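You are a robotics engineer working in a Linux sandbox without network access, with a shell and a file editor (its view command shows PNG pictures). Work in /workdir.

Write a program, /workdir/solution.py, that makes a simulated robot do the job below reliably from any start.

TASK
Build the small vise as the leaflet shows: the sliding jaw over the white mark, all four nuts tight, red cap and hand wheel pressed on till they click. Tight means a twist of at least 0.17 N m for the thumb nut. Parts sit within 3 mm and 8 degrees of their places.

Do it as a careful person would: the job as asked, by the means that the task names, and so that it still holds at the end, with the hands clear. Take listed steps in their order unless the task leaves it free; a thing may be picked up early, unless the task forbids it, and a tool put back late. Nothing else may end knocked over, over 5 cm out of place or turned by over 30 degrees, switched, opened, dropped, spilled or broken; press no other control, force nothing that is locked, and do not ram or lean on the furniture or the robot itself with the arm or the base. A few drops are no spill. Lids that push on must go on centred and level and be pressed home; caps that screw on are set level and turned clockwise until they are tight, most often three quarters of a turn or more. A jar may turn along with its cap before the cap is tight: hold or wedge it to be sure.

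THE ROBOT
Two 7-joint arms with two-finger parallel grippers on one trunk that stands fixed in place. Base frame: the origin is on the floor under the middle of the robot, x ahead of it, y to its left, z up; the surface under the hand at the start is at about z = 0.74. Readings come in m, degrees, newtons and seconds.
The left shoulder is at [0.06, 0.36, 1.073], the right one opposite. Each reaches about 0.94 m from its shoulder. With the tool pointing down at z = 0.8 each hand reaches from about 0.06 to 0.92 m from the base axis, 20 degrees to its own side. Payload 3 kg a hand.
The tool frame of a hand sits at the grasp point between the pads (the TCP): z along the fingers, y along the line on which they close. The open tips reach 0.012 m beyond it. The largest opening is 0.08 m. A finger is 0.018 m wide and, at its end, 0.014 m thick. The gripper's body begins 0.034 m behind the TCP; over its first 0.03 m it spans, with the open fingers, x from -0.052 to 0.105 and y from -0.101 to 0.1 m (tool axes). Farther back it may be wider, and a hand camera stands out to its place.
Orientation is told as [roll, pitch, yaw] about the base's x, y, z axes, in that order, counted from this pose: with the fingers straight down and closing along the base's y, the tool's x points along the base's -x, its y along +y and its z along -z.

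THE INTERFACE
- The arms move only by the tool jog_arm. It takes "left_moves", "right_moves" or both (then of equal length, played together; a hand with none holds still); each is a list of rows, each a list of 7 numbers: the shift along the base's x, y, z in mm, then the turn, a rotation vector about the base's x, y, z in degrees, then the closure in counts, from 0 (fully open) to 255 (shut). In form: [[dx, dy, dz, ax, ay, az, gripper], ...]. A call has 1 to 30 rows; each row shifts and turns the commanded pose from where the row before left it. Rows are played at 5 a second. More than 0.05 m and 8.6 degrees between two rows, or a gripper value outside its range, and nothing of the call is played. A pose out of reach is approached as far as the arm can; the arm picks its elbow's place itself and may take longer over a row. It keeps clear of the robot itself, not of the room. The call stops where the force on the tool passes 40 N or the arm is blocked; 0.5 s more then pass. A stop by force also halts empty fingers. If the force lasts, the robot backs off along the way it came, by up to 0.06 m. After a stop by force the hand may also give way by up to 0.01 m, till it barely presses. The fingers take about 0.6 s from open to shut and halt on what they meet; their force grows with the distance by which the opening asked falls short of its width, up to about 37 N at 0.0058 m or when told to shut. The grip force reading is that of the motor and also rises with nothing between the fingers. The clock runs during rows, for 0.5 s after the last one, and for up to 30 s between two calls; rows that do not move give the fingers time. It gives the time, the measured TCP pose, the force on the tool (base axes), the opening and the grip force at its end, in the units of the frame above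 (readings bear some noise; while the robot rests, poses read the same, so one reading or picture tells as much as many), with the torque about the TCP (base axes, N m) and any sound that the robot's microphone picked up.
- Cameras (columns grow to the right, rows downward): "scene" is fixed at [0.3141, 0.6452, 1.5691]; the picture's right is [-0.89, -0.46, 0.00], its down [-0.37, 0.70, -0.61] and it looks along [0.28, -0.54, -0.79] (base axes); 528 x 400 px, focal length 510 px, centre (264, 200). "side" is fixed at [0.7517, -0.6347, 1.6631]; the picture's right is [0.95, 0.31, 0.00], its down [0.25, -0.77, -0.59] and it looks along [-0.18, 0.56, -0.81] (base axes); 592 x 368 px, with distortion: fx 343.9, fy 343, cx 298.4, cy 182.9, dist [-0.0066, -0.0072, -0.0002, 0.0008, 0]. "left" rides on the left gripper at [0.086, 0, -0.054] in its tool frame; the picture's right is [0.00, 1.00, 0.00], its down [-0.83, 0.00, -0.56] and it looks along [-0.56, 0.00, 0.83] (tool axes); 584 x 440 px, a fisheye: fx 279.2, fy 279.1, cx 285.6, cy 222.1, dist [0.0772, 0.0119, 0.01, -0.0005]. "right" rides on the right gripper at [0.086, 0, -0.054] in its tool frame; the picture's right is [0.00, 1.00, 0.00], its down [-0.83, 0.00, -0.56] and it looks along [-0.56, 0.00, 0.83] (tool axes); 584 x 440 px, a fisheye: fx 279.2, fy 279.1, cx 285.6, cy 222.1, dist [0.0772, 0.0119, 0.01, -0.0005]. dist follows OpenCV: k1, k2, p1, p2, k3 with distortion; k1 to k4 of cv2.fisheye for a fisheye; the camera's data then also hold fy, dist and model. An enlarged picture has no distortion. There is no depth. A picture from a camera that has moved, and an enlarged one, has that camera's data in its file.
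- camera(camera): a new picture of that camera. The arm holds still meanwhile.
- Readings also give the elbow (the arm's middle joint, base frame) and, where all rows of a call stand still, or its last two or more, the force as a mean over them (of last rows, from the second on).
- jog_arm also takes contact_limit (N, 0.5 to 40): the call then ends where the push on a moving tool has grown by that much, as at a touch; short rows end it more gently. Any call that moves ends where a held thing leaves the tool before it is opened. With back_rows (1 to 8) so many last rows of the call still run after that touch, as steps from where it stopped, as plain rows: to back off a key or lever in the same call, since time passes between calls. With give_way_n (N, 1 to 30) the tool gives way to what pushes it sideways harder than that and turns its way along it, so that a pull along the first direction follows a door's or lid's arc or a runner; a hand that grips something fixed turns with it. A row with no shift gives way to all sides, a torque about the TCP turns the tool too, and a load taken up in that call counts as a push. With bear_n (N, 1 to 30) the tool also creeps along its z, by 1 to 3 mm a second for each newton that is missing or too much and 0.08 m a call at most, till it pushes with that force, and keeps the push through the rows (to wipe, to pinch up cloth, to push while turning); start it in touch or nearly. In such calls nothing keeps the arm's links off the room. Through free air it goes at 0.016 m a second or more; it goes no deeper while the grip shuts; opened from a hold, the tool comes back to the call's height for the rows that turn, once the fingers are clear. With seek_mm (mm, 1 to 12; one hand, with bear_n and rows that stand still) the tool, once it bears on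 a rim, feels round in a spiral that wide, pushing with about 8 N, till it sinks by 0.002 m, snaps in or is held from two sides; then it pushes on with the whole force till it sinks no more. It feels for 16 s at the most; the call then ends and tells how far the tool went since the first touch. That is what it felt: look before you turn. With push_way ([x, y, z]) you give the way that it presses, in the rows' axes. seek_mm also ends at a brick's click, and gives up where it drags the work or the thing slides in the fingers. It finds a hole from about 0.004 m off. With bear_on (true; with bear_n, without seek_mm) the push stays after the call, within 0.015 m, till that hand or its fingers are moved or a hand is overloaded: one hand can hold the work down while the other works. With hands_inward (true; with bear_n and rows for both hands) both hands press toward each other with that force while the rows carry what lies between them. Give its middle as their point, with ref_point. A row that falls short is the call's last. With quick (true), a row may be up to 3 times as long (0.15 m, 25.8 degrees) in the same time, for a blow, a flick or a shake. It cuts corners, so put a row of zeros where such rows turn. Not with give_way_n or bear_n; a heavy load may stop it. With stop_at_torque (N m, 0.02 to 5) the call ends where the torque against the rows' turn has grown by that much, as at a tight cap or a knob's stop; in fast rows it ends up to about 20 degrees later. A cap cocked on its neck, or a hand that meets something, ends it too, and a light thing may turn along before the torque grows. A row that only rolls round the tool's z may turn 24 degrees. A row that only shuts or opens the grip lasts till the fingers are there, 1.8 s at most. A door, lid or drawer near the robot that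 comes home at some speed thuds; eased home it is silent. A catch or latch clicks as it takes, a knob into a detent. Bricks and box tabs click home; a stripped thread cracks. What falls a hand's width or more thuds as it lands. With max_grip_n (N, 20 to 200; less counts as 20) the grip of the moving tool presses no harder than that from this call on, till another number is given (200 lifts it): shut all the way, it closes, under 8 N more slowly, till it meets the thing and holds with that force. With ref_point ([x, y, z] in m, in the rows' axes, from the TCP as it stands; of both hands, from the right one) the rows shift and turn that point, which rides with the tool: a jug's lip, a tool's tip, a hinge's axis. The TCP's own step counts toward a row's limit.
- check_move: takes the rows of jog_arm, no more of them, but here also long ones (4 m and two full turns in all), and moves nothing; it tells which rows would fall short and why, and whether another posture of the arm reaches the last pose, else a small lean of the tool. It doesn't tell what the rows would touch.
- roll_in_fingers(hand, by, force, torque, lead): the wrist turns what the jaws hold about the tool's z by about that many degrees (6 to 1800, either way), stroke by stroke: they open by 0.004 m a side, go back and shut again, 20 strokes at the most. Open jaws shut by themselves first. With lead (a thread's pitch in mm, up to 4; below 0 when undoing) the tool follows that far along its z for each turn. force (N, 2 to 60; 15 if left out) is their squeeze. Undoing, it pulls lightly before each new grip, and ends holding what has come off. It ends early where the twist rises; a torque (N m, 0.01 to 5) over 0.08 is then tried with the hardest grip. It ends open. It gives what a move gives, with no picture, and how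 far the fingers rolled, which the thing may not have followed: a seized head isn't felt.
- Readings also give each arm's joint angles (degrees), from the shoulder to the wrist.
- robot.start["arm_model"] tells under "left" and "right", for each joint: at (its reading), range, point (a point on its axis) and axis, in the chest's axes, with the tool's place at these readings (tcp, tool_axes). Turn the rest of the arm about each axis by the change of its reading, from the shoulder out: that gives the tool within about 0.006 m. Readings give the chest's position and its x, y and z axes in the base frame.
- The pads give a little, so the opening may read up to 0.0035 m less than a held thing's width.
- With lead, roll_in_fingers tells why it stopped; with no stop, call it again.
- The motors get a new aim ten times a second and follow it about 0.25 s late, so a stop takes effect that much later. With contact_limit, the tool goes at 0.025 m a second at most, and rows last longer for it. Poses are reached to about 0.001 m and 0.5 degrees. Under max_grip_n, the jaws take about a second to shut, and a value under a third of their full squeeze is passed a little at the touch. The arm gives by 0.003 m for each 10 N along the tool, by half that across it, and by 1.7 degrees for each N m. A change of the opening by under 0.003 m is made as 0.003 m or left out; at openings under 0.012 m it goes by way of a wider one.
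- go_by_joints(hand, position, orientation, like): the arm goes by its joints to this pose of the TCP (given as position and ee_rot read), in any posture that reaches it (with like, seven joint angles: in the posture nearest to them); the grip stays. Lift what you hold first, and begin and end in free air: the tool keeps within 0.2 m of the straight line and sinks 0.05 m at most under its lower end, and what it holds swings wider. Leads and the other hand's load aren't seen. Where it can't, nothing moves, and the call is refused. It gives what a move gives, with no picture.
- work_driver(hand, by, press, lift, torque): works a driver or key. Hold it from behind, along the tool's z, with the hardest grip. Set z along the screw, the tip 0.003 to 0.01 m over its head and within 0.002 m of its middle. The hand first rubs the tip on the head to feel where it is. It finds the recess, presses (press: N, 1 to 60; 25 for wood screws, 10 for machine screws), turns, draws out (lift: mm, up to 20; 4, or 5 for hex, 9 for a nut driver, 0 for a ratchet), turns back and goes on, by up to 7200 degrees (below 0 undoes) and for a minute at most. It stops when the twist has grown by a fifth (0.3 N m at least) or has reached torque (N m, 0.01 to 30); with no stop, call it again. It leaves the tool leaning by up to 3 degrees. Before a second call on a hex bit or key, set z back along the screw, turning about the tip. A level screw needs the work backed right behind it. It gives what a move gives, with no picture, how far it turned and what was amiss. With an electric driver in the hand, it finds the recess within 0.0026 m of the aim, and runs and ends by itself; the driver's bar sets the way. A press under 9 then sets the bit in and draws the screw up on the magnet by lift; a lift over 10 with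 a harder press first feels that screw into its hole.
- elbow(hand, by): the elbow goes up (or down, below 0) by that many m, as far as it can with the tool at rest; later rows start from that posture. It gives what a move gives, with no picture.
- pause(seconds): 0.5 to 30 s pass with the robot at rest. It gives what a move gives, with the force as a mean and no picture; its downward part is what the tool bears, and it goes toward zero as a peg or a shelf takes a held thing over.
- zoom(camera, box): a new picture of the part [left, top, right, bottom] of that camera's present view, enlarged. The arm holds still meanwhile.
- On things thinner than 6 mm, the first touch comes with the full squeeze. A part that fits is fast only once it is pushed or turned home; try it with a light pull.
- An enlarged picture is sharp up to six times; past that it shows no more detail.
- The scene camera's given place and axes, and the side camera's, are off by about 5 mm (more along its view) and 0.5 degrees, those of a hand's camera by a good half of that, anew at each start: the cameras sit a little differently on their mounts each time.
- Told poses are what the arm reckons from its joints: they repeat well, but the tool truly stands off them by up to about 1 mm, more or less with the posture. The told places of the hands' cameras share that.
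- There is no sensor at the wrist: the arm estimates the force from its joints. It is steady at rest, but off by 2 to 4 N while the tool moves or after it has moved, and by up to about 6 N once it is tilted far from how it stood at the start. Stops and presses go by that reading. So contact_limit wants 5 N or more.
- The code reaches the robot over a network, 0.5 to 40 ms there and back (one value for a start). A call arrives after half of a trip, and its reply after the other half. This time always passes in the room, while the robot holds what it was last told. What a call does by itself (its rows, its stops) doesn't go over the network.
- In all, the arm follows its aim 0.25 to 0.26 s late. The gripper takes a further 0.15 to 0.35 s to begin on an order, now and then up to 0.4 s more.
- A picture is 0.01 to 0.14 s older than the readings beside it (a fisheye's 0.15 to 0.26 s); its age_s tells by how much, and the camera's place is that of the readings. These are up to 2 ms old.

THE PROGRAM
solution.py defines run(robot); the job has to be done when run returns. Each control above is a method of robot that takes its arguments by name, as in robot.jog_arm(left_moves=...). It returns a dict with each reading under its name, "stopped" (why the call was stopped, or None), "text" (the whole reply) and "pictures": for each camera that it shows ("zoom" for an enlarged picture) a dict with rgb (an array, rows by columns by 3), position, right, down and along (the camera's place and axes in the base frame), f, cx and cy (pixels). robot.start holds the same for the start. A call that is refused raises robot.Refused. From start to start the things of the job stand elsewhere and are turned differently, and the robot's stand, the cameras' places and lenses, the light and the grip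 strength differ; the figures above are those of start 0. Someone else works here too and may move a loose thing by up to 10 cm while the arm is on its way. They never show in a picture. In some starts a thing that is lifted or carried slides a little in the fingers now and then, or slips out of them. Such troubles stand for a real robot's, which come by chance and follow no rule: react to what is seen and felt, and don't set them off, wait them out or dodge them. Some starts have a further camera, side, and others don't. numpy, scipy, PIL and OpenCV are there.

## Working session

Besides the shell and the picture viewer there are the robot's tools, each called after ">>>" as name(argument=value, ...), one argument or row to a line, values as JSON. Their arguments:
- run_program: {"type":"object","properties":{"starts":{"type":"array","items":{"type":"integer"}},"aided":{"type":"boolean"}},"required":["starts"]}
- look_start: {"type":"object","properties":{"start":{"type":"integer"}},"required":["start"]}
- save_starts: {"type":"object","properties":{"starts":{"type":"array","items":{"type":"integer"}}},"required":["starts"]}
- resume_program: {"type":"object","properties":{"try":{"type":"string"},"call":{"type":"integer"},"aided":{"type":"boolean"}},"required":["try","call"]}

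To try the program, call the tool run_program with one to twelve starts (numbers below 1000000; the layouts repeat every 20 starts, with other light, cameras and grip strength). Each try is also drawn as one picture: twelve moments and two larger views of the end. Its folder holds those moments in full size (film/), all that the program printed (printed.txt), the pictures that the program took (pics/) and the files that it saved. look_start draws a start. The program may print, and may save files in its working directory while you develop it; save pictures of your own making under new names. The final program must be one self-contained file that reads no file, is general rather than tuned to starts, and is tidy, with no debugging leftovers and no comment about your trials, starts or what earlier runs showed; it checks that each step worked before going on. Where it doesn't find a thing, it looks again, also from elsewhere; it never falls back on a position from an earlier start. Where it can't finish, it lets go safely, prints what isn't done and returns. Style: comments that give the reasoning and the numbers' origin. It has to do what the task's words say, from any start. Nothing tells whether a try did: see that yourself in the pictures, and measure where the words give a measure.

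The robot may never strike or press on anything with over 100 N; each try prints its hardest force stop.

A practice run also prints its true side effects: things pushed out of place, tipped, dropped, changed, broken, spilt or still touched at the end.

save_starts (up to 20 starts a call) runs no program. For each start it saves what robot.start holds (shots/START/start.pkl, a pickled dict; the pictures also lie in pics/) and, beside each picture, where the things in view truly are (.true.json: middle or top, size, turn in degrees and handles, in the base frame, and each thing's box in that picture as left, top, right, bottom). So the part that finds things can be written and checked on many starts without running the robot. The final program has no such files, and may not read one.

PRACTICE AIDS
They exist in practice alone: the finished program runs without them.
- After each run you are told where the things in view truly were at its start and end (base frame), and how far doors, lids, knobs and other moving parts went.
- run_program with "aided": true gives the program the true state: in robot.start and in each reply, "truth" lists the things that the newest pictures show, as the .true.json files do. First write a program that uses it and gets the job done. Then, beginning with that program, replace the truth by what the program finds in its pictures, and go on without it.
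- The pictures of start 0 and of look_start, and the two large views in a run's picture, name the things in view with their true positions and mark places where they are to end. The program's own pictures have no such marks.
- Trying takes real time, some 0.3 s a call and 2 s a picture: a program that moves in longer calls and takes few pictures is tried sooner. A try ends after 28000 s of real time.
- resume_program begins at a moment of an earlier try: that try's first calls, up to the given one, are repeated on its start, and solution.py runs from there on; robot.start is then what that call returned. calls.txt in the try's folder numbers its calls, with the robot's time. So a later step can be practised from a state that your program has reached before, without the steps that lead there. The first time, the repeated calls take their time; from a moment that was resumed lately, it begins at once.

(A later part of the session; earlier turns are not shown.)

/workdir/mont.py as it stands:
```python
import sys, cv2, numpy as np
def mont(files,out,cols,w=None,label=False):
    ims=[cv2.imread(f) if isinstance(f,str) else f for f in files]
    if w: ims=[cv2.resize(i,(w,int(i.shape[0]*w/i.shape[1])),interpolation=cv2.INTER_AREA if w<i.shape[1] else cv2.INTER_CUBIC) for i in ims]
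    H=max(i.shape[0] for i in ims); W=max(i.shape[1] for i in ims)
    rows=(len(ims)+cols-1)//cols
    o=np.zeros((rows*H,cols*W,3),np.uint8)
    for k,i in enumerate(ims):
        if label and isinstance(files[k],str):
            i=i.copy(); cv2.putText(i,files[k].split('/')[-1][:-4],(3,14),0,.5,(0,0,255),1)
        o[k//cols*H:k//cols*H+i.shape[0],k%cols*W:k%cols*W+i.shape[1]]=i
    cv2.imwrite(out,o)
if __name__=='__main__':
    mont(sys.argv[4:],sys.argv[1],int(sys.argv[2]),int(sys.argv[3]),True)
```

```bash
cd /workdir && cat src/50_scene* src/20_shapes*
```

```text
# ---------------------------------------------------------------------------------------------
# Finding the things on the table.
# ---------------------------------------------------------------------------------------------

SIDES = [Z, -Z, X, -X, Y, -Y]
HALF_TURN = [np.eye(4), frame(turn(180 * Z))]
SPINS = [frame(turn(a * Z)) for a in range(0, 360, 15)]


@dataclass(eq=False)
class Kind:
    name: str
    shape: Shape
    material: str
    plan: tuple                  # its length and width from above
    ups: list                    # its own directions that can point up when it rests; the usual one first
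    twins: list = field(default_factory=lambda: [np.eye(4)])      # turns that leave it the same
    count: int = 1
    usual: int = 1               # how many of ups are searched first
    enough: float = 0.42         # the share of matching edges that shows it is there; bare ground gives under 0.3
    doubt: float = 0.85          # an expected pose is given up if it matches less well than so much of another

    def resting(self, up, yaw, at):
        """Its pose when it rests with its middle over the point at."""
        rot = turn(yaw * Z) @ swing(up, Z)
        return frame(rot, at - rot @ self.shape.middle * (1, 1, 0) - Z * (self.shape.skin @ up).min())

    def attitudes(self, stage):
        """Rotations to search: as it usually rests, then leaning or on other sides, then any."""
        step = np.clip(np.degrees(5 / self.shape.radius), 2, 14)
        if self.twins is SPINS:
            ups = [self.ups, [turn(a * X) @ Z for a in np.arange(step, 180, step)], []][stage]
        else:
            leaning = [turn(lean * turn(a * Z) @ X) @ self.ups[0] for lean in (12, 24, 35) for a in range(0, 360, 45)]
            ups = [self.ups[:self.usual], self.ups[self.usual:] + leaning, sphere(70)][stage] if stage == 0 or self.ups[1:] else []
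        return [turn(yaw * Z) @ swing(up, Z) for up in ups
                for yaw in np.arange(0, 360, 360 if self.twins is SPINS and abs(up[2]) == 1 else step * (1 + stage / 2))]


BED = Kind("bed", bed_shape(), "blue", (200, 84), [Z])
JAW_BOARD = Kind("jaw board", board_shape(115, 125), "wood", (230, 250), [Z], HALF_TURN, enough=0.3)
FITTINGS_BOARD = Kind("fittings board", board_shape(85, 125), "wood", (170, 250), [Z], HALF_TURN, enough=0.3)
SPINDLE = Kind("spindle", spindle_shape(), "grey", (210, 12), [Y], SPINS, enough=0.26, doubt=0.6)
FIXED_JAW = Kind("fixed jaw", jaw_shape(-16, 26, (-STUD_Y, STUD_Y), 3.6), "grey", (80, 40), SIDES)
SLIDING_JAW = Kind("sliding jaw", jaw_shape(-22, 28, (0,), 6.5), "grey", (80, 46), SIDES)
KEEP = Kind("keep", keep_shape(), "grey", (80, 32), [Z, X, Y],
            [twin @ over for twin in HALF_TURN for over in (np.eye(4), frame(turn(180 * X), (0, 0, 14)))])
SADDLE = Kind("saddle", saddle_shape(), "brass", (40, 28), [Z, X, -X, Y, -Y], HALF_TURN)
FACE = Kind("face", face_shape(), "copper", (52, 14), [Z, X, -X], [np.eye(4), frame(turn(180 * X), (0, 0, 24))], 2, 3)
NUT = Kind("nut", nut_shape(), "brass", (22, 22), [Z, unit(np.array([0, 5, 4.6])), Y, -Z], SPINS, 4, enough=0.33)
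CAP = Kind("cap", cap_shape(), "red", (20, 20), [Z, Y, -Z], SPINS)
WHEEL = Kind("wheel", wheel_shape(), "grey", (50, 20), [Y, -Z, unit(np.array([0, 12, 15.7]))], SPINS)
PARTS = [SPINDLE, FIXED_JAW, SLIDING_JAW, KEEP, SADDLE, FACE, NUT, CAP, WHEEL]


@dataclass(eq=False)
class Thing:
    shape: Shape
    pose: np.ndarray
    kind: Kind = None

    @property
    def middle(self):
        return place(self.pose, self.shape.middle)

    def distance(self, points):
        return self.shape.distance(unplace(self.pose, points))

    def skin(self):
        return place(self.pose, self.shape.skin)


def settled(kind, pose, level, lean=6.0):
    """The pose put exactly at rest on ground at that level, if it leans less than that from it; else None."""
    pose, middle = unspun(kind, pose), place(pose, kind.shape.middle)
    rots = [(pose @ twin)[:3, :3] for twin in (kind.twins[:1] if kind.twins is SPINS else kind.twins)]
    rot, up = min(((rot, up) for rot in rots for up in kind.ups), key=lambda pair: angle(pair[0] @ pair[1], Z))
    rest = kind.resting(up, yaw_of(rot @ swing(up, Z).T), np.r_[middle[:2], level])
    return rest if angle(rot @ up, Z) < lean and abs(place(rest, kind.shape.middle)[2] - middle[2]) < lean / 2 else None


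def unspun(kind, pose):
    """Round things are spun so that their y points most upward; their x is level then."""
    return pose @ frame(turn((heading(pose[2]) - 90) * Z)) if kind.twins is SPINS else pose


def best_views(views, middle, radius, count=4):
    """The views that show that spot best, one for each place of a camera."""
    ring = middle + radius * sphere(20)
    ranked = sorted(((view.shows(ring).mean() ** 2 * view.scale(middle) * unit(view.eye - middle)[2], k)
                     for k, view in enumerate(views)), reverse=True)
    chosen = []
    for worth, k in ranked:
        if worth > 0.15 * ranked[0][0] and (radius > 80 or all(norm(views[k].eye - v.eye) > 20 for v in chosen)):
            chosen.append(views[k])
    return chosen[:count + 2 * (radius > 80)]


def hue_share(kind, pose, views, others):
    """How much of what the views should show of the thing has its colour. Where metal glares or mirrors,
    it looks grey or like wood, so these count half."""
    middle = kind.shape.middle
    points = place(pose, middle + 0.8 * (kind.shape.skin[::len(kind.shape.skin) // 100 + 1] - middle))
    labels = np.concatenate([view.materials(points[view.shows(points, others)]) for view in views])
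    worth = np.array([1.0 if name == kind.material else 0.5 * (name in ("grey", "wood")) for name in MATERIALS])
    return worth[labels].sum() / (len(labels) + 1)


def locate(kind, middle, views, others, stage, span=(12, 12, 12), shape=None):
    """Searches round middle for a thing of that kind. Gives its pose and how well it matches (0 to 1)."""
    shape = shape or kind.shape
    poses = [frame(rot, middle - rot @ shape.middle) for rot in kind.attitudes(stage)]
    if not (poses and views):
        return None, 0.0
    views = [view.around(middle, shape.radius + max(span) + 5) for view in views]
    step = 2 + min(shape.radius / 50, 2)
    shifts = grid(*[step * np.arange(-(s // step), s // step + 1) for s in span])
    slack = (8, 8, 6, 10, 10, 10) if kind.ups[1:] else (10, 10, 1.5, 0.3, 0.3, 5)
    found = [fit(shape, pose, views, others, 1.6 * step, slack) for pose in search(shape, poses, views, shifts, step, 4, kind.twins)]
    return max(((unspun(kind, pose), share * min(1.0, 0.4 + hue_share(kind, pose, views, others)))
                for pose, share in found), key=second)


class Chart:
    """The views laid over each other on level planes: which share of them shows which material where."""

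    CELL = 4.0
    XS, YS = np.arange(150, 1050, CELL), np.arange(-850, 750, CELL)       # all that the arms can reach

    def __init__(self, views):
        self.views, self.top = views, None
        green = self.shares([TABLE + 3])[TABLE + 3]["table"]
        solid = cv2.morphologyEx(np.uint8(green > 0.5), cv2.MORPH_OPEN, np.ones((7, 7)))
        self.top = cv2.fillConvexPoly(0 * solid, cv2.convexHull(cv2.findNonZero(solid)), 1)
        self.hidden = (self.top > 0) & (green == 0)

    def _homography(self, view, z):
        """From a cell's column and row on the plane at height z to the view's pixels."""
        cells = np.array([[0, self.CELL, self.XS[0]], [self.CELL, 0, self.YS[0]], [0, 0, z], [0, 0, 1]])
        return np.array([[view.f, 0, view.centre[0]], [0, view.f, view.centre[1]], Z]) @ inv(view.pose)[:3] @ cells

    def shares(self, heights, known=None):
        """For each height and material, its share. Given known things, all that shows them or lies beyond
        the table's top is left out, so that it casts no ghosts on the other planes."""
        counts = np.zeros((len(heights), len(MATERIALS), len(self.XS), len(self.YS)), np.uint8)
        for view in self.views:
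            labels = view.labels
            if known is not None:
                labels = labels * cv2.warpPerspective(self.top, self._homography(view, TABLE), labels.shape[::-1])
                _, patches, sizes, _ = cv2.connectedComponentsWithStats(np.uint8(labels == MATERIALS.index("brass")))
                cloth = sizes[:, cv2.CC_STAT_AREA] > 4000 * (view.f / (view.eye[2] - TABLE)) ** 2    # twice the saddle
                labels[cloth[patches] & (patches > 0)] = 0
                for thing in known:
                    covered = view.covered(thing.shape, thing.pose, 1 + thing.shape.radius / 25) > 0
                    if thing.kind in (JAW_BOARD, FITTINGS_BOARD):      # bare board is just more ground
                        labels[covered & (labels == MATERIALS.index("wood"))] = MATERIALS.index("table")
                    elif thing.kind and thing.kind.material in ("blue", "grey"):    # a fitting may have fallen on it
                        labels[covered & ~np.isin(labels, FITTINGS)] = 0
                    else:
                        labels[covered] = 0
            for k, z in enumerate(heights):
                counts[k] += cv2.warpPerspective(labels, self._homography(view, z), (len(self.YS), len(self.XS)),
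                                                 flags=cv2.INTER_NEAREST | cv2.WARP_INVERSE_MAP) == np.c_[:len(MATERIALS)][..., None]
        return {z: dict(zip(HUES, np.float32(count[1:]) / np.maximum(count[1:].sum(0, dtype=np.uint8), 2)))
                for z, count in zip(heights, counts)}

    def at(self, layer, points):
        return sample(np.float32(layer), (points[..., 1::-1] - (self.YS[0], self.XS[0])) / self.CELL)

    def spots(self, layers, plan, count, least=0.2):
        """Where an oblong of that plan is fullest and its rim emptiest: points and the oblong's yaws."""
        reach = int(norm(plan) / 2 / self.CELL) + 4
        cells = grid(*[self.CELL * np.arange(-reach, reach + 1)] * 2, [0])
        best, which = np.zeros(self.top.shape, np.float32), np.zeros((*self.top.shape, 2))
        for yaw in np.arange(0, 180, 180 if plan[0] == plan[1] else max(2, 1000 / max(plan))):
            out = (np.abs(cells @ turn(yaw * Z))[:, :2] - np.array(plan) / 2).max(1).reshape(2 * reach + 1, -1)
            inside, rim = out <= 0, (out > 4) & (out < 13)
            for z, layer in layers.items():
                match = cv2.filter2D(layer, -1, np.float32(inside / inside.sum() - 0.7 * rim / rim.sum()))
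                which[match > best] = z, yaw
                best = np.maximum(best, match)
        found = []
        while len(found) < count and best.max() > least:
            i, j = np.unravel_index(best.argmax(), best.shape)
            found.append((np.array([self.XS[i], self.YS[j], which[i, j, 0]]), which[i, j, 1]))
            cv2.circle(best, (int(j), int(i)), int((max(plan) / 4 + 10) / self.CELL), 0, -1)
        return found


class Scene:
    """What is known of the table: its things, the leaflet and the heaps of cloth."""

    def __init__(self):
        self.bed, self.built, self.loose, self.boards, self.cradles, self.leaflet = [], [], [], [], [], []
        self.chart = self.heights = None

    def solids(self, *without):
        return [thing for thing in self.bed + self.built + self.loose + self.boards + self.cradles if thing not in without]

    def vise(self, *without):
        """The bed with all that is built on it, as one shape in the bed's frame."""
        return Group([(thing.shape, inv(self.bed[0].pose) @ thing.pose)
                      for thing in self.bed + self.built if thing not in without])

    def move_vise(self, pose):
        change = pose @ inv(self.bed[0].pose)
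        for thing in self.bed + self.built:
            thing.pose = change @ thing.pose

    def level(self, point):
        """The height of the ground under that point."""
        above = np.r_[point[:2], TABLE + BOARD / 2][None]
        return TABLE + BOARD * any(board.distance(above) < 0 for board in self.boards)

    def room(self, shape, poses, without=(), most=5.0):
        """How far the shape is, at each of the poses, from anything hard (up to most), and how high over cloth."""
        tips, inverse = place_each(poses, shape.tips), inv(poses)
        room = np.minimum(tips[..., 2].min(1) - TABLE, most)
        for thing in self.solids(*without) + self.leaflet:
            near = shape.distance(place_each(inverse, thing.middle[None])[:, 0]) < thing.shape.radius + most
            near = np.flatnonzero(near & (room > -3))
            skin = thing.skin()
            for rows in np.array_split(near, len(near) // 20 + 1) if len(near) else ():
                room[rows] = np.minimum(room[rows], thing.distance(tips[rows]).min(1))
                if thing not in self.boards + self.leaflet:            # these are flat, so the tips meet them first
                    room[rows] = np.minimum(room[rows], shape.distance(place_each(inverse[rows], skin)).min(1))
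        heaps = self.chart.at(self.heights, tips)
        return room, np.where(heaps > 0, tips[..., 2] - TABLE - heaps, 25).min(1)

    def update(self, views, step):
        """Finds everything anew. Large things first, since they hide the rest."""
        self.chart = chart = Chart(views)
        shares = chart.shares(TABLE + np.arange(3, 170, 20))
        self.heights = self._heaps(shares)
        self.leaflet = [Thing(leaflet_shape(), frame(turn((wrap(2 * yaw) / 2) * Z), at) @ frame(turn(27 * Y), -85 * X))
                        for at, yaw in chart.spots({TABLE: np.float32(chart.hidden & (shares[TABLE + 3]["wood"] < 0.5))},
                                                   (170, 420), 1, 0.5)]
        # Things are also looked for where they were last seen, and the step's part in its seat.
        hints = self.boards + self.loose + [Thing(step.kind.shape, step.target(self)[0], step.kind) for _ in self.bed]
        self.boards, self.loose = [], []
        self.boards = self._find([JAW_BOARD, FITTINGS_BOARD], [TABLE + BOARD / 2], [], hints)
        for bed in self._find([BED], [TABLE + 30], self.boards, [], self.vise() if self.bed else None):
            self.bed = self.bed or [bed]
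            self.move_vise(bed.pose)
        wanted = [kind for kind in PARTS for _ in range(kind.count - sum(thing.kind is kind for thing in self.built))]
        self.loose = self._find(wanted, TABLE + np.arange(8, 100 if self.built else 50, 11), self.solids(), hints)
        self.cradles = self.cradles or [Thing(cradle_shape(), thing.pose) for thing in self.loose if thing.kind is SPINDLE]
        chart.views = []                                               # they take much memory

    def _heaps(self, shares):
        """Heights of the large blue or yellow things: as high as no view sees the table through them."""
        cloth = {z: share["denim"] + share["brass"] for z, share in shares.items()}
        patches = cv2.morphologyEx(np.uint8((cloth[TABLE + 3] > 0.6) & self.chart.hidden), cv2.MORPH_CLOSE, np.ones((3, 3)))
        _, patches, sizes, _ = cv2.connectedComponentsWithStats(cv2.morphologyEx(patches, cv2.MORPH_OPEN, np.ones((4, 4))))
        inside = (patches > 0) & (sizes[patches, cv2.CC_STAT_AREA] * Chart.CELL ** 2 > 5000)
        heights = np.zeros(inside.shape, np.float32)
        for z in list(cloth)[1:]:
            heights[inside] = z - TABLE
            inside &= cloth[z] > 0.8
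        return heights

    def _find(self, wanted, heights, others, hints, shape=None):
        """Finds things of the wanted kinds. The best matches are taken first and explain their spots."""
        chart, found, wanted = self.chart, [], list(wanted)
        for stage in range(3):
            for _ in range(3):
                known, before = others + found, len(wanted)
                shares = chart.shares(heights, known + self.leaflet)
                matches = [(*self._match(kind, at, known, stage, shape), kind) for kind in dict.fromkeys(wanted)
                           for at, _ in chart.spots(self._layers(kind, shares), kind.plan,
                                                    wanted.count(kind) + (4 if kind.material == "grey" else 2) // (1 + stage))]
                matches += [(*self._rematch(hint, known), hint.kind) for hint in hints if hint.kind in wanted]
                for pose, share, kind in sorted(matches, key=lambda match: -match[1] / match[2].enough):
                    thing = Thing(kind.shape, pose, kind)
                    thing.share = share, stage  #DEBUG
                    if kind in wanted and share > kind.enough * (1.25, 1.1, 1)[stage] and self.has_room(thing, others, found):
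                        found.append(thing)
                        wanted.remove(kind)
                if not wanted:
                    return found
                if len(wanted) == before:
                    break
        return found

    def has_room(self, thing, others, found):
        """A true match lies neither in the ground nor in something else, though a stud may pass through it."""
        return (thing.middle[2] > TABLE + 3 and all(other.distance(thing.middle[None]) > 0 for other in [*found, *self.boards])
                and all(np.mean(other.distance(thing.skin()) < -2) < 0.2 for other in [*others, *found]))

    def _layers(self, kind, shares):
        """Where the kind's material shows, away from the cloth, with the glare and mirrored wood on it."""
        clear = cv2.dilate(self.heights, np.ones((5, 5))) == 0
        doubtful = [name for name in ("grey", "wood") if name != kind.material and kind.shape.radius < 60]
        return {z: clear * (share[kind.material] + sum(share[name] for name in doubtful) * np.minimum(
            0.8, 0.3 + 4 * share[kind.material])) for z, share in shares.items()}

    def _match(self, kind, at, known, stage, shape):
        span = np.r_[[6 + min(max(kind.plan) / 6, 14) + 8 * (kind.material == "wood")] * 2, 12 + kind.shape.radius / 8 if kind.ups[1:] or kind is SPINDLE else 0]
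        if not span[2]:
            at = np.r_[at[:2], TABLE + (shape or kind.shape).middle[2]]
        elif kind is SADDLE:
            at = at + 12 * Z                                           # its bronze body is the lower half
        return locate(kind, at, best_views(self.chart.views, at, kind.shape.radius), known, stage, span, shape)


    def _rematch(self, hint, known):
        views = best_views(self.chart.views, hint.middle, hint.shape.radius)
        if not views:
            return None, 0.0
        slack = (3, 3, 3, 3, 3, 3) if hint.kind.ups[1:] else (3, 3, 1, 0.3, 0.3, 1)
        pose, share = fit(hint.shape, hint.pose, [view.around(hint.middle, hint.shape.radius + 10) for view in views], known, 4, slack)
        return unspun(hint.kind, pose), share * min(1.0, 0.4 + hue_share(hint.kind, pose, views, known))
# ---------------------------------------------------------------------------------------------
# The things' shapes. Their sizes were measured in close-up pictures, to about 0.2 mm.
# ---------------------------------------------------------------------------------------------

TABLE = 740.0        # the top's height, as the task tells it
BOARD = 16.0         # the boards' thickness
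WAYS = 42.0          # the bed's top above the table
STUD_X, STUD_Y = 84.0, 26.0
SEAT = 29.2          # the floor of the spindle's two seats
RIDE = 17.1          # the saddle's underside, when it rides on the spindle
MARK = 24.0          # the tip of the white mark on the bed's flank, from the bed's middle


def bed_shape():
    """Origin under its middle, x towards the short studs."""
    top, floor = 41.3, 12.2
    s = Shape(3.0).box((-100, 100), (-42, 42), (0, floor)).box((-100, -82.5), (-42, 42), (0, top))
    s.box((-100, -66.4), (-42, 42), (0, SEAT)).box((67.1, 100), (-42, 42), (0, SEAT))
    s.loop(oblong(100, 41.8), 1.5).uprights(oblong(100, 41.8), (1.5, top))
    for k in (-1, 1):
        s.box((-100, 100), (22 * k, 42 * k), (0, top)).box((67.1, 100), (11.3 * k, 42 * k), (0, top))
        for x in ((-100, -66.4), (67.1, 78.6), (88.7, 100)):
            s.box(x, (7.1 * k, 42 * k), (0, top))
        s.loop([(-99.8, 23.1 * k), (99.8, 23.1 * k), (99.8, 41.2 * k), (-99.8, 41.2 * k)], WAYS)
        for rim in ([(-100, 23), (-100, 0)], [(-66.4, 22), (-66.4, 7.1), (-82.5, 7.1), (-82.5, 0)],
                    [(67.1, 22), (67.1, 7.1), (78.6, 7.1), (78.6, 11.3), (88.7, 11.3), (88.7, 7.1),
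                     (100, 7.1), (100, 23)]):
            s.line(*[(x, y * k, top) for x, y in rim])
        for x, tip in ((-STUD_X, 79), (STUD_X, 63)):
            s.rod(2.9, (top, tip - 0.6), (x, STUD_Y * k)).ring(2.5, tip, (x, STUD_Y * k))
    return s


def spindle_shape():
    """Origin in the collar, z towards the stub."""
    s = Shape(6.0).rod(6, (-163.5, -148)).rod(5.4, (-148, -19)).rod(6, (-19, 29))
    s.rod(10, (-4, 4)).rod(3.9, (29, 47.5))
    for radius, z in ((6, -163.5), (5.8, -148), (5.8, -19), (10, -4), (10, 4), (6, 29), (3.9, 47.5)):
        s.ring(radius, z, count=24)
    return s


def cradle_shape():
    """The two cradles on the jaw board, in the frame of the spindle that lies in them."""
    return Shape(2.0).box((-12, 12), (-14, 0), (-133, -122)).box((-12, 12), (-14, 0), (-23, -12))


def jaw_shape(back, front, holes, bore):
    """Origin under the holes, x towards the T-slot, which is 8 deep behind lips of 3."""
    s = Shape(2.5).box((back, front - 8), (-40, 40), (0, 30)).box((back, front), (-40, 40), (0, 6))
    corners = mirrored([(back, 40), (front, 40)])
    s.loop(corners, 0).uprights(corners, (0, 30))
    s.loop(mirrored([(back, 40), (front, 40), (front, 23.7), (front - 3, 23.7), (front - 3, 28.6),
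                     (front - 8, 28.6)]), 30)
    s.line((front, -23.7, 30), (front, -23.7, 6), (front, 23.7, 6), (front, 23.7, 30))
    for k in (-1, 1):
        s.box((back, front), (28.6 * k, 40 * k), (0, 30)).box((front - 3, front), (23.7 * k, 40 * k), (0, 30))
    for y in holes:
        s.ring(bore, 30, (0, y)).ring(bore, 0, (0, y))
    return s


def keep_shape():
    s = Shape(2.5).box((-16, 16), (-40, 40), (0, 14)).prism(oblong(15.9, 40), (0, 14))
    for y in (-STUD_Y, STUD_Y):
        s.ring(3.8, 14, (0, y)).ring(3.8, 0, (0, y))
    return s


def saddle_shape():
    """Origin under the post, its slot along x."""
    s = Shape(2.0).box((-13, 13), (-21.5, 21.5), (25.5, 32.4)).box((-11.8, 11.8), (-20.3, 20.3), (25.5, 33.6))
    s.rod(6, (33.6, 64.5)).ring(6, 33.6).ring(6, 64.5).ring(4.5, 66)
    s.loop(oblong(13, 21.5), 32.4).loop(oblong(11.8, 20.3), 33.6)
    for k in (-1, 1):
        s.box((-13, 13), (6.4 * k, 21.5 * k), (0, 32.4)).line((-13, 21.5 * k, 0.8), (13, 21.5 * k, 0.8))
        s.line(*[(13 * k, y, z) for y, z in ((-21.5, 32.4), (-21.5, 0.8), (-6.4, 0.8), (-6.4, 25.5),
                                             (6.4, 25.5), (6.4, 0.8), (21.5, 0.8), (21.5, 32.4))])
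    return s


def face_shape():
    """Origin under the back of the flange, x towards the side that grips."""
    s = Shape(2.0).box((0, 3.5), (-28, 28), (0, 24)).box((0, 11.9), (-23, 23), (0, 24))
    return s.prism(mirrored([(0, 28), (3.5, 28), (3.5, 23), (11.9, 23)]), (0, 24))


def nut_shape():
    """Origin under the hub."""
    s = Shape(1.5).rod(11.8, (5, 15), outline=False).rod(7.3, (0, 5))
    s.outlined.append((0, 0, 12.4, 5, 15))                    # the knurl's ridges stand out
    for radius, z in ((11.8, 15.2), (11.8, 5), (7.5, 5), (7, 0), (4.05, 15.2), (4.05, 0)):
        s.ring(radius, z)
    return s


def cap_shape():
    """Origin in its mouth."""
    s = Shape(1.5).rod(11, (0, 12)).rod(9, (0, 14), outline=False)
    return s.ring(11, 0).ring(11, 12).ring(9, 14).ring(6.5, 0)


def wheel_shape():
    """Origin in the mouth of the hub."""
    s = Shape(2.5).rod(26.7, (13.5, 24.5)).rod(25.2, (12, 26), outline=False).rod(9.5, (0, 12))
    for radius, z in ((26.7, 13.5), (26.7, 24.5), (25.2, 12), (25.2, 26), (9.5, 0), (9.5, 12), (5, 0), (9, 26)):
        s.ring(radius, z)
    return s


def board_shape(x, y):
    return Shape(5.0).box((-x, x), (-y, y), (0, BOARD)).prism(oblong(x, y), (0, BOARD))


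def leaflet_shape():
    """An A3 card with its stand behind it. Origin in its lower edge, z up its slant."""
    return Shape(10.0).box((-6, 240), (-217, 217), (0, 303))


@lru_cache(maxsize=None)
def hand_shape(gap, whole=True):
    """The hand in its tool frame, from the task's figures and side views of it.

    Less than whole, it is just what the hand's own camera sees."""
    s = Shape(4.0).box((-20, 20), (-102, 102), (-100, -34))
    for k in (-1, 1):
        for width, thick, z in ((9.2, 14.5, (-7, 12)), (10, 19, (-15, -7)), (10.5, 23, (-23, -15)),
                                (10.5, 27, (-34, -23))):
            s.box((-width, width), (k * gap / 2, k * (gap / 2 + thick)), z)
    if whole:
        s.box((-52, -20), (-17, 17), (-100, -47)).box((66, 106), (-22, 22), (-100, -47))
        s.box((-32, 90), (-32, 32), (-125, -70)).box((-45, 45), (-90, 90), (-170, -100))
        s.rod(95, (-300, -170))
    return s


def finger_edges(gap):
    """The lines of the fingers and of the hand's body that show well in its camera."""
    s = Shape(3.0).line((18, -45, -36.1), (18, 45, -36.1))
    s.step = 1.0                                              # the one long line is not to outvote the fingers
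    for a, b in (((9.55, 1.5, 8.67), (9.71, 13.0, 8.75)), ((9.55, 9.46, 7.5), (9.67, 9.41, -6.0)),
                 ((8.5, 8.05, -6.83), (-6.0, 7.99, -6.91)), ((-7.07, 7.3, -6.97), (-6.98, 1.0, -6.83)),
                 ((9.33, 14.44, 7.0), (9.6, 14.39, -6.0)), ((9.77, 14.0, -6.88), (9.9, 10.0, -6.97)),
                 ((-8.32, 8.86, -8.32), (-9.49, 16.43, -21.38))):
        for k in (-1, 1):
            s.line(*[(x, k * (y + gap / 2), z) for x, y, z in (a, b)])
    return s
```

```bash
cd /workdir && cat dev/debug.py | head -120; cat tr.sh; ls runs | tail -15
```

```text
# ---- debug layer (never part of the final file) ----
import pickle as _pk, time as _tm
np.set_printoptions(precision=2,suppress=True,linewidth=200)
def log(*a):
    with open('log.txt','a') as f: f.write(' '.join(str(x) for x in a)+'\n')
def ps(T): return f"{T[:3,3]} r{turn_of(T[:3,:3])}"
def draw(view,items,name):
    im=view.rgb[:,:,::-1].copy()
    for (shape,pose,others),col in zip(items,[(0,0,255),(0,255,0),(255,0,255),(0,255,255)]*9):
        P,_=view.outline(shape,pose,others)
        for u in view.project(place(pose,P)): cv2.circle(im,(int(u[0]*16),int(u[1]*16)),14,col,-1,cv2.LINE_AA,4)
    cv2.imwrite(name,im)
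class Spy:
    def __init__(s,r):
        s.r=r; s.start=dict(r.start)
        if 'left' not in (s.start.get('pictures') or {}) or 'arm_model' not in s.start:
            o=_pk.load(open('/workdir/shots/0/start.pkl','rb')); s.start['pictures']=o['pictures']; s.start.setdefault('arm_model',o['arm_model'])
        s.t0=_tm.time(); s.Refused=r.Refused; s.n=0; s.truth=r.start.get('truth'); s.time=0
    def __getattr__(s,k):
        f=getattr(s.r,k)
        def call(**a):
            s.n+=1; rep=f(**a); s.time=rep.get('time',s.time)
            if rep.get('truth'): s.truth=rep['truth']
            odd=[l for l in rep.get('text','').split('\n') if not l.startswith(('time','left_','right_','chest','stops so far','left joints allow','right joints allow','every row')) and 'wrist_force' not in l[:40]]
            if odd and k!='zoom': log('   #',s.n,k,' | '.join(odd)[:400],rep.get('left_joint angles') if 'short' in str(odd) else '',rep.get('right_joint angles') if 'short' in str(odd) else '')
            return rep
        return call
_N=[0]
def st(a,tag,goal=None):
    log(tag,'n',a.robot.n,'pos',a.pose[:3,3],*(('off',a.pose[:3,3]-goal[:3,3],turn_of(a.pose[:3,:3]@goal[:3,:3].T)) if goal is not None else ()),'F',a.force,'T',a.torque,'gap',round(a.gap,1))
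def _pack(v): return dict(jpg=cv2.imencode('.jpg',v.rgb,[cv2.IMWRITE_JPEG_QUALITY,98,cv2.IMWRITE_JPEG_SAMPLING_FACTOR,cv2.IMWRITE_JPEG_SAMPLING_FACTOR_444])[1],f=v.f,cx=v.centre[0]+.5,cy=v.centre[1]+.5,pose=v.pose,tool=v.tool,gap=v.gap,grey=v.grey)
def _unpack(d): return View(dict(d,rgb=cv2.imdecode(d['jpg'],1)),d['pose'],d['tool'],d['gap'],d['grey'])
_JOB=[None]
def debug_shot(view,items,tag,**more):
    _N[0]+=1; _pk.dump(dict(_dump(_JOB[0]),view=_pack(view),poses=[i[1] for i in items],**more),open(f'd{_N[0]:03d}_{tag}.pkl','wb')); draw(view,items,f'd{_N[0]:03d}_{tag}.jpg'); log('     pic',_N[0])
def debug_move(m):
    log(' move',m.arm.side,m.thing.kind.name,'final' if m.final else 'REGRASP','cost',round(float(m.cost),1),'w',m.width,'hold',m.hold[:3,3],'pick',m.pick[:3,3],round(angle(m.pick[:3,2],-Z)),'put',m.put[:3,3],round(angle(m.put[:3,2],-Z)))
def debug_inspect(job,arm,view,thing,pose,share):
    log('   inspect',thing.kind.name,'moved',place(pose,thing.shape.middle)-thing.middle,'axis',round(angle(pose[:3,2],thing.pose[:3,2]),1),'up',round(angle(pose[:3,2],Z),1),'share',round(share,2))
    debug_shot(view,[(thing.shape,pose,job.scene.solids(thing))],'inspect',kind=thing.kind.name,prior=thing.pose)
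_KINDS=lambda:{k.name:k for k in PARTS+[BED,JAW_BOARD,FITTINGS_BOARD]}
def _dump(job):
    sc=job.scene
    return dict(top=sc.chart.top,heights=sc.heights,cams=[(a.camera,a.grey) for a in job.arms],start={k:v for k,v in job.arms[0].robot.start.items() if k not in('pictures','truth')},**{k:[(x.kind.name if x.kind else k,x.pose) for x in getattr(sc,k)] for k in('bed','built','loose','boards','cradles','leaflet')})
def debug_survey(job,views):
    log('SURVEY',' '.join(f"{x.kind.name}{np.round(x.middle).astype(int)}/{angle(x.pose[:3,2],Z):.0f}/{getattr(x,'share',(0,))[0]:.2f}" for x in job.scene.bed+job.scene.boards+job.scene.loose))
    _pk.dump(dict(_dump(job),views=[_pack(v) for v in views]),open(f'survey{job.arms[0].robot.n}.pkl','wb'))
def debug_state(job):
    if job.scene.chart: _pk.dump(_dump(job),open(f'state{job.arms[0].robot.n}.pkl','wb'))
def _restore(sc,d):
    K=_KINDS(); sc.chart=Chart.__new__(Chart); sc.chart.top=d['top']; sc.heights=d['heights']
    for k in('bed','built','loose','boards','cradles','leaflet'):
        setattr(sc,k,[Thing(K[n].shape,p,K[n]) if n in K else Thing(cradle_shape() if k=='cradles' else leaflet_shape(),p) for n,p in d.get(k,[])])
RESUME=None
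def debug_begin(job):
    _JOB[0]=job
    if RESUME:
        d=_pk.load(open(RESUME,'rb')); _restore(job.scene,d); job.fresh=True
        for a,(c,g) in zip(job.arms,d['cams']): a.camera,a.grey=c,g
#!/bin/bash
# tr.sh run before : lines before each trouble
grep -v "the force on the tool changed\|^     pic\|settled" runs/$1/log.txt | grep -B${2:-8} "^TROUBLE" | cut -c1-${3:-230}
021_start4
022_start4
023_start4
024_start1
024_start10
024_start12
024_start13
024_start14
024_start2
024_start3
024_start4
024_start6
024_start7
024_start8
024_start9
```

```bash
cd /workdir && awk '/STEP 12/{f=1} f' runs/024_start7/log.txt | cut -c1-220 | head -70
```

```text
STEP 12 wheel call 630 real 2554 sim 1615
   inspect wheel moved [ 0.02 -0.11 -0.67] axis 0.3 up 90.6 share 0.68
     pic 54
   inspect wheel moved [ 0.41  0.13 -1.  ] axis 0.3 up 90.7 share 0.59
     pic 55
   settled False [ 659.36 -456.89  774.4 ] r[90.65  0.22  0.22]
 move right wheel final cost 2.3 w 53 hold [ 0.  0. 19.] pick [ 659.45 -475.89  774.18] 11 put [660.58  -0.4  777.41] 9
  gripped n 646 pos [ 659.7 -475.9  774.5] off [ 0.25 -0.01  0.32] [ 0.05  0.2  -0.24] F [ 1.7  0.  -0.5] T [0.02 0.09 0.2 ] gap 52.8
   in hand [ 0.76  0.04 -0.47] r[-0.05 -0.39  0.27] 0.49 [0.43, 0.47, 0.5]
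   vise [0.98 0.14 0.3 ] r[0.05 1.07 0.2 ] [0.34, 0.05, 0.05] z 739.9
     pic 56
   # 651 jog_arm stopped in row 13 (right hand): the force on the tool changed by as much as was asked; the commanded pose now lies on the row's line, as far along as the tool got  
   in hand [ 0.1  -0.13 -0.2 ] r[ 0.05  0.13 -0.3 ] 0.57 [0.42, 0.56, 0.58]
   vise [-1.58  0.96 -0.29] r[-0.07 -0.14 -0.3 ] [0.44, 0.44, 0.45] z 739.7
     pic 57
   # 655 jog_arm stopped in row 4 (right hand): the force on the tool changed by as much as was asked; the commanded pose now lies on the row's line, as far along as the tool got  
   in hand [ 0.06  0.02 -0.04] r[ 0.02  0.02 -0.09] 0.58 [0.31, 0.45, 0.55]
   vise [-0.05 -0.04  0.42] r[0.03 0.23 0.08] [0.45, 0.45, 0.54] z 740.1
     pic 58
   # 659 jog_arm stopped in row 5 (right hand): the force on the tool changed by as much as was asked; the commanded pose now lies on the row's line, as far along as the tool got  
   in hand [ 0.03  0.02 -0.03] r[ 0.   -0.    0.01] 0.57 [0.32, 0.45, 0.55]
   vise [-0.29 -1.12 -0.82] r[-0.   -0.13  0.56] [0.47, 0.47, 0.53] z 739.3
     pic 59
   # 663 jog_arm stopped in row 5 (right hand): the force on the tool changed by as much as was asked; the commanded pose now lies on the row's line, as far along as the tool got  
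   in hand [ 0.06 -0.04 -0.05] r[-0.    0.   -0.01] 0.58 [0.32, 0.5, 0.56]
   vise [-0.16  0.73  0.96] r[ 0.02  0.31 -0.38] [0.47, 0.47, 0.51] z 740.2
     pic 60
   # 667 jog_arm stopped in row 5 (right hand): the force on the tool changed by as much as was asked; the commanded pose now lies on the row's line, as far along as the tool got  
   in hand [-0.04  0.    0.  ] r[ 0.    0.03 -0.02] 0.59 [0.31, 0.42, 0.57]
   vise [ 0.08 -0.55 -0.63] r[ 0.01 -0.07  0.21] [0.54, 0.54, 0.53] z 739.6
     pic 61
TROUBLE wheel it does not go in call 670
STEP 12 wheel call 670 real 2617 sim 1678
SURVEY bed[ 621 -136  779]/0/0.75 jaw board[580 115 748]/0/0.91 fittings board[ 580 -429  748]/0/0.90 wheel[ 659 -469  775]/90/0.61
   inspect wheel moved [-0.46  0.52 -0.46] axis 0.5 up 90.8 share 0.65
     pic 62
   inspect wheel moved [-0.03  0.73 -0.78] axis 0.6 up 90.9 share 0.56
     pic 63
   settled False [ 659.11 -455.48  774.57] r[90.86  0.36  0.36]
 move right wheel final cost 4.8 w 53 hold [ 0.  6. 19.] pick [ 659.26 -474.57  780.28] 1 put [658.07   0.09 780.07] 15
  gripped n 745 pos [ 659.7 -474.4  780.8] off [0.44 0.17 0.52] [-0.06 -0.    0.04] F [ 0.7 -0.1  0.4] T [0.12 0.19 0.15] gap 52.6
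   in hand [0.4  0.09 0.22] r[-0.05 -1.06  0.42] 0.51 [0.48, 0.51, 0.2]
   vise [ 0.52 -0.37  0.82] r[-0.01 -0.32  0.01] [0.34, 0.06, 0.03] z 740.4
     pic 64
   # 750 jog_arm stopped in row 12 (right hand): the force on the tool changed by as much as was asked; the commanded pose now lies on the row's line, as far along as the tool got  
   in hand [-0.1   0.02  0.05] r[-0.01  0.17  0.09] 0.56 [0.37, 0.51, 0.56]
   vise [-0.29  1.51 -0.97] r[ 0.07  0.04 -0.3 ] [0.45, 0.09, 0.26] z 739.4
     pic 65
   # 754 jog_arm stopped in row 4 (right hand): the force on the tool changed by as much as was asked; the commanded pose now lies on the row's line, as far along as the tool got  
   in hand [-0.04  0.02  0.05] r[-0.01  0.09  0.11] 0.56 [0.34, 0.5, 0.56]
   vise [ 0.19 -0.43  0.18] r[-0.06  0.06  0.07] [0.43, 0.33, 0.09] z 739.6
     pic 66
   # 758 jog_arm stopped in row 5 (right hand): the force on the tool changed by as much as was asked; the commanded pose now lies on the row's line, as far along as the tool got  
   in hand [-0.03 -0.02 -0.04] r[ 0.01  0.1  -0.04] 0.57 [0.36, 0.51, 0.57]
   vise [-0.08 -0.04 -0.05] r[ 0.01  0.   -0.02] [0.42, 0.08, 0.11] z 739.5
     pic 67
   # 762 jog_arm stopped in row 5 (right hand): the force on the tool changed by as much as was asked; the commanded pose now lies on the row's line, as far along as the tool got  
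   in hand [-0.04  0.02  0.  ] r[-0.01  0.06  0.02] 0.57 [0.36, 0.56, 0.56]
   vise [-0.15  0.19  0.19] r[ 0.03 -0.08  0.12] [0.45, 0.25, 0.45] z 739.7
     pic 68
   # 766 jog_arm stopped in row 5 (right hand): the force on the tool changed by as much as was asked; the commanded pose now lies on the row's line, as far along as the tool got  
   in hand [ 0.03  0.03 -0.04] r[-0.01  0.09  0.04] 0.58 [0.36, 0.54, 0.57]
   vise [-0.11 -0.03 -0.27] r[-0.03  0.1  -0.08] [0.43, 0.43, 0.42] z 739.5
     pic 69
TROUBLE wheel it does not go in call 769
STEP 12 wheel call 769 real 2751 sim 1799
SURVEY bed[ 621 -136  779]/0/0.75 fittings board[ 580 -429  748]/0/0.84 jaw board[581 115 749]/0/0.78 wheel[ 659 -468  776]/90/0.61
   inspect wheel moved [-0.47 -0.04 -1.43] axis 0.4 up 90.3 share 0.72
     pic 70
   inspect wheel moved [ 0.17  0.32 -1.96] axis 0.5 up 90.5 share 0.59
```

```bash
cd /workdir && ls runs/024_start7 | grep -v "^d0\|state\|survey" ; python mont.py /tmp/m.png 3 520 runs/024_start7/d056_sight.jpg runs/024_start7/d057_sight.jpg runs/024_start8/d057_sight.jpg; grep -n "move.*bed\|dragged\|SURVEY" runs/024_start7/log.txt | head -5 | cut -c1-400
```

```text
calls.txt
film
film.png
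log.txt
pics
printed.txt
solution.py
2:SURVEY bed[ 624 -135  779]/0/0.75 fittings board[ 581 -430  748]/0/0.86 jaw board[580 115 749]/0/0.71 nut[ 417 -454  749]/179/0.81 nut[ 546 -349  764]/1/0.81 nut[ 700 -374  766]/1/0.75 cap[ 516 -409  763]/0/0.86 keep[552  23 763]/0/0.83 fixed jaw[438 205 769]/20/0.82 nut[ 692 -531  750]/45/0.61 sliding jaw[511 104 772]/0/0.74 spindle[681 121 770]/90/0.43 face[584 220 769]/2/0.68 saddle[631  84 7
69:SURVEY bed[ 623 -136  779]/0/0.75 fittings board[ 580 -430  748]/0/0.88 jaw board[580 115 748]/0/0.85 nut[ 417 -454  748]/180/0.78 nut[ 701 -374  763]/1/0.75 nut[ 553 -431  764]/0/0.74 cap[ 516 -410  763]/1/0.86 sliding jaw[511 103 772]/0/0.74 saddle[630  84 790]/0/0.68 face[584 219 768]/2/0.68 face[605 126 769]/0/0.67 nut[ 698 -534  745]/46/0.52 wheel[ 659 -471  775]/90/0.59
161:SURVEY bed[ 622 -135  779]/0/0.75 fittings board[ 580 -430  748]/0/0.91 jaw board[580 115 748]/0/0.86 nut[ 447 -116  751]/46/0.70 cap[ 516 -409  764]/1/0.86 sliding jaw[511 104 772]/0/0.74 face[584 220 768]/1/0.69 saddle[630  84 790]/0/0.68 face[605 126 769]/0/0.66 wheel[ 659 -470  775]/90/0.61
318:SURVEY bed[ 621 -136  779]/0/0.75 jaw board[580 115 748]/0/0.91 fittings board[ 580 -429  748]/0/0.90 wheel[ 659 -469  775]/90/0.61
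351:SURVEY bed[ 621 -136  779]/0/0.75 fittings board[ 580 -429  748]/0/0.84 jaw board[581 115 749]/0/0.78 wheel[ 659 -468  776]/90/0.61
```

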